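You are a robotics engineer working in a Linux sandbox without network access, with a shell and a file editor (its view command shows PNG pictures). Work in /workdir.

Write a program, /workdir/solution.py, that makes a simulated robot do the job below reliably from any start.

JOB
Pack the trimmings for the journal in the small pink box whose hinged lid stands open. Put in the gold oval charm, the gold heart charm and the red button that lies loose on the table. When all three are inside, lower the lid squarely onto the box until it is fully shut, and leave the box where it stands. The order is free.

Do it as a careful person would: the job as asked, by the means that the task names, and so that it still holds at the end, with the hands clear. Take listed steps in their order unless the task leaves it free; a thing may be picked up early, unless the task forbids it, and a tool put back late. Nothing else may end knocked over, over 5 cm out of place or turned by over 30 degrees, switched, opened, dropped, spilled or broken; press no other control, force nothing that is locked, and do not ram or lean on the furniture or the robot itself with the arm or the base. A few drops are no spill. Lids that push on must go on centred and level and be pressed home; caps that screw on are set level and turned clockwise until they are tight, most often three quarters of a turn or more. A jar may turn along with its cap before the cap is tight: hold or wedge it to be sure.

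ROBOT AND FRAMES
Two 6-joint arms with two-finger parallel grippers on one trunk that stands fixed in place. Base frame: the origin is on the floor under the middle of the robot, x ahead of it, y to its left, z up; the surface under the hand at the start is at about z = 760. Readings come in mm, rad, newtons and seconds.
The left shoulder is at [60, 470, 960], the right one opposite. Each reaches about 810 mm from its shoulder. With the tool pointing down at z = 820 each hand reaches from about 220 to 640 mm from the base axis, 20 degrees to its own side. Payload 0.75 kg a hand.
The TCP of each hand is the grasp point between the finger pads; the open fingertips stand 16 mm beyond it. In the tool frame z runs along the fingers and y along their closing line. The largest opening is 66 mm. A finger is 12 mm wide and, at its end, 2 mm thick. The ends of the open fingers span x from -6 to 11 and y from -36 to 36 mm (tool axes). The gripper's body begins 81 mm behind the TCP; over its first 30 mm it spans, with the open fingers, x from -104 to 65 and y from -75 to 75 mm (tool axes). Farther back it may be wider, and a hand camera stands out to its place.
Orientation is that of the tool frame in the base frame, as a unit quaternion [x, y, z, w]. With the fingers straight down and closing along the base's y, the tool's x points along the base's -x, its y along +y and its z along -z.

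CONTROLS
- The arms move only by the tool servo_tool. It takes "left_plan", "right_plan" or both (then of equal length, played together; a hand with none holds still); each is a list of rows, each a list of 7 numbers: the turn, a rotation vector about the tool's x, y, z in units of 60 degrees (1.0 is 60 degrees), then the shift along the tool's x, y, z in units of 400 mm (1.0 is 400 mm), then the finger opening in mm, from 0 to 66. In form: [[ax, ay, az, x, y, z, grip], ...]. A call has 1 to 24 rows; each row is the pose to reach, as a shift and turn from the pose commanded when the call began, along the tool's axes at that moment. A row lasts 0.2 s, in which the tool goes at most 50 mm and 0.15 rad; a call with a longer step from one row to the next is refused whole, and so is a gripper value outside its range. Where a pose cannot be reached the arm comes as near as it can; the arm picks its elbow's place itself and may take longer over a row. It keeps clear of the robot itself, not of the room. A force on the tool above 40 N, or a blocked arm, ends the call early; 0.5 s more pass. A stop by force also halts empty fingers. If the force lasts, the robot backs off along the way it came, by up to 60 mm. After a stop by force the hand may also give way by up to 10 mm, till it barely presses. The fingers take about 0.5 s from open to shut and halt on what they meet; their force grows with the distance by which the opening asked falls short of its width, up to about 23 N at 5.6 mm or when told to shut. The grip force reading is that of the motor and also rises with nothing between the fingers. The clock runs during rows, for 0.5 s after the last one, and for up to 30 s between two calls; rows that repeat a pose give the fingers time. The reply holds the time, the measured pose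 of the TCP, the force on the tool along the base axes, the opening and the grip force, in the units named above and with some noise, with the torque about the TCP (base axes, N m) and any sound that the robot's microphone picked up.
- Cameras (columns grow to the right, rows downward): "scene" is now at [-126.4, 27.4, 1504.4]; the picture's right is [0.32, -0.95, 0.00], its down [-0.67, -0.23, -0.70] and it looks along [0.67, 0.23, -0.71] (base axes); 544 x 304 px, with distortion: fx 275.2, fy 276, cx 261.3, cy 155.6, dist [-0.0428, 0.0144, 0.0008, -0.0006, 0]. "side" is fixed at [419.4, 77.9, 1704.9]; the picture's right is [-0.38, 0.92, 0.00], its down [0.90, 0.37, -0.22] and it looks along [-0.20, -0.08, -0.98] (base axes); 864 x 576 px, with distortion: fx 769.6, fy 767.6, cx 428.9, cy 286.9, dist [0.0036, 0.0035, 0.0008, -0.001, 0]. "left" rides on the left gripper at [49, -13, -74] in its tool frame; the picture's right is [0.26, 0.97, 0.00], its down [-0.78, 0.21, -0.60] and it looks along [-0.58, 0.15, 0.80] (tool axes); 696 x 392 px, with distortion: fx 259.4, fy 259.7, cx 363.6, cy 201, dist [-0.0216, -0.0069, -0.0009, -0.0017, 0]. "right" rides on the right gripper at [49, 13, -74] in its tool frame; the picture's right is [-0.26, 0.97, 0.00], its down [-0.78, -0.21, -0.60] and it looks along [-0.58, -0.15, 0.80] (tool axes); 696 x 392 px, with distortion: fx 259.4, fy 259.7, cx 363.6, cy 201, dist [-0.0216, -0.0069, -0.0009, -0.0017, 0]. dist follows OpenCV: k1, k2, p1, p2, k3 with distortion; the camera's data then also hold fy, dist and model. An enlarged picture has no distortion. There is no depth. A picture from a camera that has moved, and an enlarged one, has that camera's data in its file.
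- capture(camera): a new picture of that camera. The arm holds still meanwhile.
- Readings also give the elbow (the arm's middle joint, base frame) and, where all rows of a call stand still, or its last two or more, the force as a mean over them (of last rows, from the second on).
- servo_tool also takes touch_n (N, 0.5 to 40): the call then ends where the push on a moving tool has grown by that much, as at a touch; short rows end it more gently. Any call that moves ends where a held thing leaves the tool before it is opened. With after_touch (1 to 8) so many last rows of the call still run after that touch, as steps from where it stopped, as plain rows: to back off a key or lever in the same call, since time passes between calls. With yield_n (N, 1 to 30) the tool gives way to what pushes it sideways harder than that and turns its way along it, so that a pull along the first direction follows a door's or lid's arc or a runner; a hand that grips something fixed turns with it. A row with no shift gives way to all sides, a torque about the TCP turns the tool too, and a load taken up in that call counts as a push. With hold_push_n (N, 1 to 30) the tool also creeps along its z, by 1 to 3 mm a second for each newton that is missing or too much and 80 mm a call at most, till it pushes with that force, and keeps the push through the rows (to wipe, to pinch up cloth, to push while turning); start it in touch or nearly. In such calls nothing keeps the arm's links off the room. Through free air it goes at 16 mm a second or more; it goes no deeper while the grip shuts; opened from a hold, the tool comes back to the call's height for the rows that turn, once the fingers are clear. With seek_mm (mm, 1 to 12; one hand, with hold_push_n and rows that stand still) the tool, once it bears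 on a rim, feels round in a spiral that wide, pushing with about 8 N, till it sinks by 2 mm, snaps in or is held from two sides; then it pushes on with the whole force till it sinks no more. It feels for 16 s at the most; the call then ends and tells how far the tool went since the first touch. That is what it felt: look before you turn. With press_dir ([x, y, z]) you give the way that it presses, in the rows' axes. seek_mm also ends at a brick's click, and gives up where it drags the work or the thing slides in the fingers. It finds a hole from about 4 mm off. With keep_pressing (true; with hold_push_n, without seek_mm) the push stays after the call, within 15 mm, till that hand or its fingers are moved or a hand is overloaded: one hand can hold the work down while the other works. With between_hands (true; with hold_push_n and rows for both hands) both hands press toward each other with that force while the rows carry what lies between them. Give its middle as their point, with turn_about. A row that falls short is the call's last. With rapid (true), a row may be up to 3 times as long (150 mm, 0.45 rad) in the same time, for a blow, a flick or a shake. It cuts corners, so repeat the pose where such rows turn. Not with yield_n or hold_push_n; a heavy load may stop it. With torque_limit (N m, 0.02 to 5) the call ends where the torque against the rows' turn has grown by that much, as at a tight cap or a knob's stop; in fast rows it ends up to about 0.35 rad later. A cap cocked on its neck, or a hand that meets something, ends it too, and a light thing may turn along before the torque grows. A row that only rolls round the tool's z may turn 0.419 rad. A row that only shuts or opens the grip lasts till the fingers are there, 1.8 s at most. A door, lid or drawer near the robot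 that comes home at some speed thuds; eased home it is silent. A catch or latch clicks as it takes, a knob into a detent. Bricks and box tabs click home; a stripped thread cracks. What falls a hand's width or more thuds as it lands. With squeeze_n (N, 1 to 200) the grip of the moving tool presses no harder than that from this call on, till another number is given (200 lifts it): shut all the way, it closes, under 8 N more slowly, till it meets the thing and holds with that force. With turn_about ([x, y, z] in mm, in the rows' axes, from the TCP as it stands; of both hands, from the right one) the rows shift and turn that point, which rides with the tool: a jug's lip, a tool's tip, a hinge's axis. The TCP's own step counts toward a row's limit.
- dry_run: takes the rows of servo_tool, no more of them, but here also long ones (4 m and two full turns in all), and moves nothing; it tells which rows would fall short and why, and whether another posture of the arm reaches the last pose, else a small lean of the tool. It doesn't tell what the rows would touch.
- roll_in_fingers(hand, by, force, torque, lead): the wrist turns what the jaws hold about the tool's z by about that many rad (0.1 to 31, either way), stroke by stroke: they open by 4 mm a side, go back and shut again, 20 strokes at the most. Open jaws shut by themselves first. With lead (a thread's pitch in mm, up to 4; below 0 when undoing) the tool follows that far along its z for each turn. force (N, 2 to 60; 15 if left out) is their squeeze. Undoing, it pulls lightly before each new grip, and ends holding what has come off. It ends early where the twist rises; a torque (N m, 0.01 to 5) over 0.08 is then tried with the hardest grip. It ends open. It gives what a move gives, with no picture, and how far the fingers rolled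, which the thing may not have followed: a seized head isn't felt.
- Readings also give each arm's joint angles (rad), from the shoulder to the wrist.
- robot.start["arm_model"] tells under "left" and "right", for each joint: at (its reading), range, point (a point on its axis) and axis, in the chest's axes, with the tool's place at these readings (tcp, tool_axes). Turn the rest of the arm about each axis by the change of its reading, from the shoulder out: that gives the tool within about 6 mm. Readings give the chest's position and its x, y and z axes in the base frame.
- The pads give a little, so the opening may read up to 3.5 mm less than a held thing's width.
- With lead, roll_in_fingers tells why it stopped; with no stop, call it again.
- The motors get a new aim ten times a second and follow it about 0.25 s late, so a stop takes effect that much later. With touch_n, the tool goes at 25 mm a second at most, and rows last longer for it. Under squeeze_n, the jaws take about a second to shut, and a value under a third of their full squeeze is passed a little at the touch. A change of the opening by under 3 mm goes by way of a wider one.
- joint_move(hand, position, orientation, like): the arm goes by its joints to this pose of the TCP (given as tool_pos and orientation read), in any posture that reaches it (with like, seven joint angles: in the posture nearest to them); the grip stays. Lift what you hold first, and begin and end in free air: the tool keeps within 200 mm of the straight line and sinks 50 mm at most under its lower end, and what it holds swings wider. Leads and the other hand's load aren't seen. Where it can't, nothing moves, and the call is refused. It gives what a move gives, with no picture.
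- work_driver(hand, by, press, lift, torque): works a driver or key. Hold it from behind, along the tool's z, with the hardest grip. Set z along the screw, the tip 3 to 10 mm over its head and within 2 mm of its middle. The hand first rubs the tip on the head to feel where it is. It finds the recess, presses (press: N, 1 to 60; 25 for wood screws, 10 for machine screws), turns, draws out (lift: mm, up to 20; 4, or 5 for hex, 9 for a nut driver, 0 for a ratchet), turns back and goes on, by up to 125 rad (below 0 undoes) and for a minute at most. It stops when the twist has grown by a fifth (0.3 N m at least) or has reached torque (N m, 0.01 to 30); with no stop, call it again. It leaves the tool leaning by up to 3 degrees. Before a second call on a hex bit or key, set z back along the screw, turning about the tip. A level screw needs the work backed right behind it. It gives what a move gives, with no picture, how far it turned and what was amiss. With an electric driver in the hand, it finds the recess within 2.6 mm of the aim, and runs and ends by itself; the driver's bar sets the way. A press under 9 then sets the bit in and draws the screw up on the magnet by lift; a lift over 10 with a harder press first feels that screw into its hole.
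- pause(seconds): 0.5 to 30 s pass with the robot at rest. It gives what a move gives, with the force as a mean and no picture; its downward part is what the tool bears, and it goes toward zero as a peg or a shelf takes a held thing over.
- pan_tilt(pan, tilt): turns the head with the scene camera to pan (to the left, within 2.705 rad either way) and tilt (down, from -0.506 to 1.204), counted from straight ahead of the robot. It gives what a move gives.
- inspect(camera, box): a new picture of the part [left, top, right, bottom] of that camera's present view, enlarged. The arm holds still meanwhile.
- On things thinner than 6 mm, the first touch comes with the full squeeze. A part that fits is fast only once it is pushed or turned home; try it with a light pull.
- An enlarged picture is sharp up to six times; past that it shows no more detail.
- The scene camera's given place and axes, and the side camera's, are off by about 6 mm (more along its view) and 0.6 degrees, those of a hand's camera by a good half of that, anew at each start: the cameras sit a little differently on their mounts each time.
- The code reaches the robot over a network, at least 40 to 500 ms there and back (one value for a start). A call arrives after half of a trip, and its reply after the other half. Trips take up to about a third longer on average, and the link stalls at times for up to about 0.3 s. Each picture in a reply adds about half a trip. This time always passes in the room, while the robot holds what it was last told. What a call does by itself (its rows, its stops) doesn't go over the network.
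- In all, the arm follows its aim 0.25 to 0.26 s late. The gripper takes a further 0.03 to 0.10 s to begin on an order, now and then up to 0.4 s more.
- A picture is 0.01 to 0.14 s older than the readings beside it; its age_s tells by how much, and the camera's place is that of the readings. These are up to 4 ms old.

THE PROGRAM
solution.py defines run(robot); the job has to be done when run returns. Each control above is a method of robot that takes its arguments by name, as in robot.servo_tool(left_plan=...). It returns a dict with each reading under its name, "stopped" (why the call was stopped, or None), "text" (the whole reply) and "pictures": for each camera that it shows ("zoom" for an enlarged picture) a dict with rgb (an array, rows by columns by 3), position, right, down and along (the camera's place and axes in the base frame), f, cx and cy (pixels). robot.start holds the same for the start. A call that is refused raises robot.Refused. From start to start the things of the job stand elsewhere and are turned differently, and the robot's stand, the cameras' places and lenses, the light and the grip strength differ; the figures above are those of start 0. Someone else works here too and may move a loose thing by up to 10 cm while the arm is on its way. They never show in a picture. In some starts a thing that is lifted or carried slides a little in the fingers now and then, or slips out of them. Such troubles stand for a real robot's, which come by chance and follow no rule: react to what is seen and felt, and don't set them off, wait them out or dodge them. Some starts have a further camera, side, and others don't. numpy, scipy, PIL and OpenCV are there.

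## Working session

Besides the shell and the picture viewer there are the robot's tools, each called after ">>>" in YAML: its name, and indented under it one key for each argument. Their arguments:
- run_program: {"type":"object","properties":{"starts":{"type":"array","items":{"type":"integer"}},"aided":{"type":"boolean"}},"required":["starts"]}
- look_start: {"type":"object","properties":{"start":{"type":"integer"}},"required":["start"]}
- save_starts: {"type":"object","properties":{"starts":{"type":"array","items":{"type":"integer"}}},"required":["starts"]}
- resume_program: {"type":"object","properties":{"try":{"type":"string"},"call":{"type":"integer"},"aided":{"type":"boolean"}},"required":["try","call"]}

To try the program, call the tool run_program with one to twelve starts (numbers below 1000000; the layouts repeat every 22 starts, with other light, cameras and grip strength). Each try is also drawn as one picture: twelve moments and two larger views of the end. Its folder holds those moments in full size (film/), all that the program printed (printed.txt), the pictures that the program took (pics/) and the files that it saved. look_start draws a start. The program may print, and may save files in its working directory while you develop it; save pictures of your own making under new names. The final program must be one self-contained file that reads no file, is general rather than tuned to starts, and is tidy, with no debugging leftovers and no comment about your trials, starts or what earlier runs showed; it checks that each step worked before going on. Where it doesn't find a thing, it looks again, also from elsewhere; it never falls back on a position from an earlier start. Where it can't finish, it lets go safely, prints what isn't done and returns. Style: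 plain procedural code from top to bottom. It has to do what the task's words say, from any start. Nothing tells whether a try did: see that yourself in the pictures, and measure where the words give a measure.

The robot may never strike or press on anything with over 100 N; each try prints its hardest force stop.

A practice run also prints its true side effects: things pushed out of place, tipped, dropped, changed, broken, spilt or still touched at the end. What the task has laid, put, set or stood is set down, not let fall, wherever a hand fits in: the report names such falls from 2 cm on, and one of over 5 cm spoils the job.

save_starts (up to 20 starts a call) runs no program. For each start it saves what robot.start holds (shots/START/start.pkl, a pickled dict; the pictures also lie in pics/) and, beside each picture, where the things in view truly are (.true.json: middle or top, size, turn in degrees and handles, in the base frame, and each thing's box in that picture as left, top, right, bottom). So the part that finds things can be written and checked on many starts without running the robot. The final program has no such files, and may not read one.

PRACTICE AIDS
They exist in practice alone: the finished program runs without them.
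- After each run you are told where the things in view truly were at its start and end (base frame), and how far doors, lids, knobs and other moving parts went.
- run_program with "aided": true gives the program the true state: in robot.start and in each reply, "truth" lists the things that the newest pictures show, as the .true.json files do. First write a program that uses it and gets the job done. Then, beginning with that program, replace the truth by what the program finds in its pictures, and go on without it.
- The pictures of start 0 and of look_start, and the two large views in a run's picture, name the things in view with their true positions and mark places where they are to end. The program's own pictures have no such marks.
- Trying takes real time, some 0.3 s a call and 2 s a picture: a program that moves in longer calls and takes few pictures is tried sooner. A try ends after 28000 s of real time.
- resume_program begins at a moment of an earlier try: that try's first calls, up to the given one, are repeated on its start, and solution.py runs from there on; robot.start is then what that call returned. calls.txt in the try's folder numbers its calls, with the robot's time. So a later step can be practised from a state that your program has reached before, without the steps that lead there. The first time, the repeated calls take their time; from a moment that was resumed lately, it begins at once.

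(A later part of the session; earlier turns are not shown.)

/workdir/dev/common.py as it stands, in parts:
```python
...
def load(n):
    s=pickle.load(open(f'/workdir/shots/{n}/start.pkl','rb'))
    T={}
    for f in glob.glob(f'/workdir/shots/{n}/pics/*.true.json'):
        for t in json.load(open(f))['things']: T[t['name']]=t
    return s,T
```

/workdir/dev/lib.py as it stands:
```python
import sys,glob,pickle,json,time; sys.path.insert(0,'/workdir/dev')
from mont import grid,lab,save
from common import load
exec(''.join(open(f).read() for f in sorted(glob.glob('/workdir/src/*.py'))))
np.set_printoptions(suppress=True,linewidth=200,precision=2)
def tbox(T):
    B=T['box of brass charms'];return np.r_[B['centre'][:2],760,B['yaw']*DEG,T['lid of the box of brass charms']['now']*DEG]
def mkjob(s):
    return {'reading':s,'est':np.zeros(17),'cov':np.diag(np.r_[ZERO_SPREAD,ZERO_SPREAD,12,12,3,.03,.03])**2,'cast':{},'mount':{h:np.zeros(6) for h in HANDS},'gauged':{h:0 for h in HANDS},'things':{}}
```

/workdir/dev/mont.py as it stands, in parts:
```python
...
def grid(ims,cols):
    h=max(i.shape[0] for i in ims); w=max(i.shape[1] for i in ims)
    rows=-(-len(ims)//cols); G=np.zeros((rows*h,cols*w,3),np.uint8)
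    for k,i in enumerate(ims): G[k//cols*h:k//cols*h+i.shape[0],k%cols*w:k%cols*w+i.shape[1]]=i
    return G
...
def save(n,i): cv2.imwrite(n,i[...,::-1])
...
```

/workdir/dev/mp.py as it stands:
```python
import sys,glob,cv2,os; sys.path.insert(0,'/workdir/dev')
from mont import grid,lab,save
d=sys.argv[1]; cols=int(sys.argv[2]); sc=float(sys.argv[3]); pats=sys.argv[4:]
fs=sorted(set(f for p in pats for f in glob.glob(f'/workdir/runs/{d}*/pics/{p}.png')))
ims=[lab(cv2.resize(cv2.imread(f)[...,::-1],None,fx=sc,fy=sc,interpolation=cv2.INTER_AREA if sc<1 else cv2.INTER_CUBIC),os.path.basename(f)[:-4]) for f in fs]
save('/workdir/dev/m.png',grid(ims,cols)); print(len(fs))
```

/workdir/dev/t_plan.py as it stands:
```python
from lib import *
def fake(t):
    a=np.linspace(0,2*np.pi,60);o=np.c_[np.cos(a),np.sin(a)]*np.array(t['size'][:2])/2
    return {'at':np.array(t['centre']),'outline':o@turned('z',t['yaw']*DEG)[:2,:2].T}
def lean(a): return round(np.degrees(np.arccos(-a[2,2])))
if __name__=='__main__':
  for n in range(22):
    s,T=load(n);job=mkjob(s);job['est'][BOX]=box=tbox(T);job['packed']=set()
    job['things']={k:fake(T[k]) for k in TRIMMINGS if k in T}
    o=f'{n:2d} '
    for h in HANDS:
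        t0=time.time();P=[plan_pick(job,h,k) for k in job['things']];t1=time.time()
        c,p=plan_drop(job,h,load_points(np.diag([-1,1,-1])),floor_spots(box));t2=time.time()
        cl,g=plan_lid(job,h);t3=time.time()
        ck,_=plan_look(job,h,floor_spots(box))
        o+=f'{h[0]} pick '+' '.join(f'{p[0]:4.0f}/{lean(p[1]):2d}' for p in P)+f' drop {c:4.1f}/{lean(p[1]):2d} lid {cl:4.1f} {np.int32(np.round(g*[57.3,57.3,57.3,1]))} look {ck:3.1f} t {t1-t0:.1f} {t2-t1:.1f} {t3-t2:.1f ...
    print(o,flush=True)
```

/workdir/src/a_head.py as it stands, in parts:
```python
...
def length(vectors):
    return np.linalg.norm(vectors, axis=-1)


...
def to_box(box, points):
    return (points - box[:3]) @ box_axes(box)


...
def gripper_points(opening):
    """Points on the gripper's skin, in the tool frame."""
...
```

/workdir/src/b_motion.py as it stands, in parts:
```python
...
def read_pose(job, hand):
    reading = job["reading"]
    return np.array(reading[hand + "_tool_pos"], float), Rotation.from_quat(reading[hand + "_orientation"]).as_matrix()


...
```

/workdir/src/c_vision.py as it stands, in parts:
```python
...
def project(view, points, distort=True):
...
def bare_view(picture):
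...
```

```bash
cd /workdir/dev && cat > t2.py <<'E'
from t_plan import *
for n in range(22):
    s,T=load(n);box=tbox(T)
    print(n,'box',box[:2],round(box[3]/DEG),'L',to_box(box,SHOULDER['left'])[:2].round(),round(length(to_box(box,SHOULDER['left'])[:2])),'R',to_box(box,SHOULDER['right'])[:2].round(),round(length(to_box(box,SHOULDER['right'])[:2])),[to_box(box,np.array(T[k]['centre']))[:2].round().tolist() for k in TRIMMINGS],round((T['oval charm']['yaw']-box[3]/DEG)%180))
for n in range(22,40):
    s,T=load(n);s0,T0=load(n-22)
    print(n,[ (np.array(T[k]['centre'])-T0[k]['centre']).tolist() for k in TRIMMINGS if k in T and k in T0])
E
python t2.py; python mp.py '005_start*' 3 0.6 '*zoom*'
```

```text
0 box [414.  -7.] 68 L [310. 507.] 594 R [-562.  155.] 583 [[165.0, 111.0], [-157.0, -114.0], [-137.0, -45.0]] 121
1 box [356.  90.] -66 L [-468. -116.] 482 R [ 391. -498.] 633 [[-25.0, 111.0], [235.0, -67.0], [158.0, -65.0]] 169
2 box [375. -36.] -87 L [-522. -288.] 596 R [ 417. -337.] 536 [[-237.0, 89.0], [86.0, 76.0], [-31.0, -82.0]] 14
3 box [378.  55.] 23 L [-131.  506.] 523 R [-498. -359.] 614 [[144.0, 44.0], [50.0, -156.0], [-10.0, -92.0]] 26
4 box [446.  85.] 60 L [140. 527.] 545 R [-674.   57.] 676 [[140.0, 14.0], [-272.0, -119.0], [-285.0, -26.0]] 91
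5 box [398.   5.] 85 L [434. 377.] 575 R [-503.  295.] 583 [[149.0, -93.0], [-141.0, -87.0], [-169.0, -52.0]] 125
6 box [460.   5.] 81 L [397. 468.] 613 R [-532.  321.] 621 [[142.0, 7.0], [-186.0, -52.0], [-235.0, -42.0]] 3
7 box [349.  73.] -23 L [-421.  253.] 491 R [ -54. -613.] 615 [[135.0, -7.0], [143.0, -113.0], [114.0, -179.0]] 100
8 box [398.  84.] -115 L [-207. -469.] 513 R [645. -72.] 649 [[-64.0, -94.0], [241.0, 64.0], [106.0, 30.0]] 38
9 box [449. -10.] 64 L [261. 560.] 618 R [-584.  148.] 602 [[110.0, 134.0], [-167.0, -23.0], [-143.0, 60.0]] 1
10 box [454.  22.] 100 L [510. 310.] 597 R [-416.  473.] 630 [[193.0, -11.0], [-54.0, 109.0], [-101.0, 207.0]] 124
11 box [345. -72.] 77 L [464. 400.] 612 R [-452.  188.] 490 [[292.0, -97.0], [-27.0, -132.0], [-70.0, -131.0]] 10
12 box [366.  72.] 16 L [-184.  467.] 502 R [-444. -437.] 622 [[-3.0, 95.0], [-65.0, -223.0], [-15.0, -210.0]] 77
13 box [363.  -2.] 154 L [ 479. -291.] 561 R [ 67. 553.] 558 [[-1.0, -261.0], [-109.0, 149.0], [-158.0, 99.0]] 1
14 box [363.  23.] 15 L [-177.  510.] 540 R [-420. -398.] 579 [[11.0, 91.0], [-20.0, -194.0], [-4.0, -78.0]] 46
15 box [369. 106.] -96 L [-330. -345.] 477 R [ 605. -247.] 654 [[-63.0, 99.0], [168.0, 83.0], [283.0, 102.0]] 55
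16 box [400.  65.] -78 L [-467. -248.] 529 R [ 453. -444.] 634 [[-80.0, 103.0], [268.0, -60.0], [132.0, -111.0]] 66
17 box [ 452. -600.] -155 L [  -97. -1135.] 1140 R [ 300. -283.] 413 [[-195.0, 18.0], [44.0, 172.0], [69.0, 109.0]] 148
18 box [419.  29.] -82 L [-487. -294.] 569 R [ 444. -425.] 615 [[-150.0, 93.0], [121.0, -42.0], [133.0, -114.0]] 53
19 box [383. -11.] -22 L [-480.  325.] 579 R [-128. -547.] 561 [[-77.0, 112.0], [116.0, -177.0], [87.0, -73.0]] 103
20 box [360.  30.] 26 L [-77. 527.] 533 R [-489. -318.] 583 [[179.0, 105.0], [-81.0, -179.0], [-120.0, -139.0]] 95
21 box [454.  82.] 104 L [472. 288.] 553 R [-440.  516.] 678 [[53.0, 90.0], [-192.0, 105.0], [-135.0, 227.0]] 89
22 [[0.0, 0.0, 0.0], [0.0, 1.0, 0.0], [0.0, 0.0, 0.0]]
23 [[0.0, 0.0, 0.0], [0.0, 0.0, 0.0], [0.0, 0.0, 0.0]]
24 [[0.0, 0.0, 0.0], [0.0, 0.0, 0.0], [0.0, 0.0, 0.0]]
25 [[0.0, 0.0, 0.0], [0.0, 1.0, 0.0], [0.0, 0.0, 0.0]]
26 [[0.0, 0.0, 0.0], [0.0, 0.0, 0.0], [0.0, 0.0, 0.0]]
27 [[0.0, 0.0, 0.0], [0.0, 0.0, 0.0], [0.0, 0.0, 0.0]]
28 [[0.0, 0.0, 0.0], [0.0, 0.0, 0.0], [0.0, 0.0, 0.0]]
29 [[0.0, 0.0, 0.0], [0.0, 0.0, 0.0], [0.0, 0.0, 0.0]]
30 [[0.0, 0.0, 0.0], [0.0, 0.0, 0.0], [0.0, 0.0, 0.0]]
31 [[0.0, 0.0, 0.0], [0.0, 0.0, 0.0], [0.0, 0.0, 0.0]]
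32 [[0.0, 0.0, 0.0], [0.0, 0.0, 0.0], [0.0, 0.0, 0.0]]
33 [[0.0, 0.0, 0.0], [0.0, 0.0, 0.0], [0.0, 0.0, 0.0]]
34 [[0.0, 0.0, 0.0], [0.0, 0.0, 0.0], [0.0, 0.0, 0.0]]
35 [[0.0, 0.0, 0.0], [-1.0, 0.0, 0.0], [0.0, 0.0, 0.0]]
36 [[0.0, 0.0, 0.0], [0.0, 0.0, 0.0], [0.0, 0.0, 0.0]]
37 [[0.0, 0.0, 0.0], [0.0, 0.0, 0.0], [0.0, 0.0, 0.0]]
38 [[0.0, 0.0, 0.0], [0.0, 0.0, 0.0], [0.0, 0.0, 0.0]]
39 [[0.0, 0.0, 0.0], [0.0, 0.0, 0.0], [0.0, 0.0, 0.0]]
6
```

View /workdir/dev/m.png

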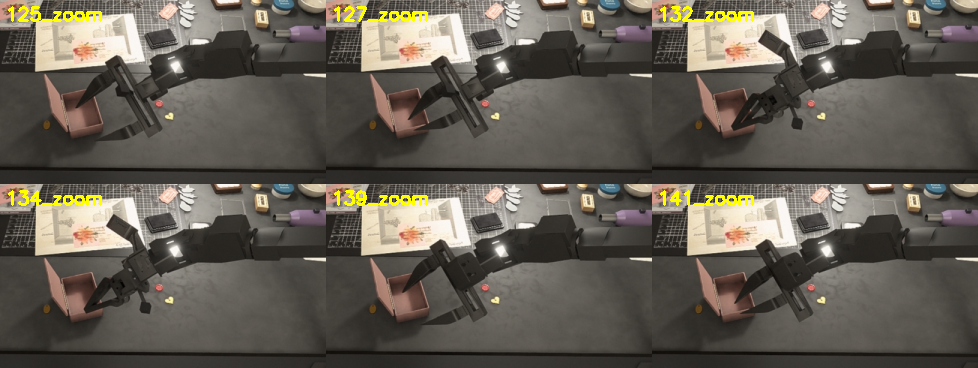

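```bash
cd /workdir/dev && cat > t3.py <<'E'
from t_plan import *
d='/workdir/runs/005_start12'
L=pickle.load(open(d+'/log.pkl','rb'))
ims=[];last=None
for t,r,c in L:
    if 'right_tool_pos' in r: last=r
    if t=='body':
        p=r['pictures']['zoom'];v=bare_view(p);job={'reading':last};at,ax=read_pose(job,'right')
        im=np.clip(cv2.resize(p['rgb'],None,fx=2.4,fy=2.4,interpolation=cv2.INTER_CUBIC)*2.2,0,255).astype(np.uint8)
        for q in project(v,gripper_points(last['right_grip_width'])@ax.T+at): cv2.circle(im,tuple(np.int32(q*2.4+.7)),1,(0,255,0),-1)
        ims.append(im[80:620,200:760])
save('m.png',grid(ims,3))
E
python t3.py
```

```text
(no output)
```

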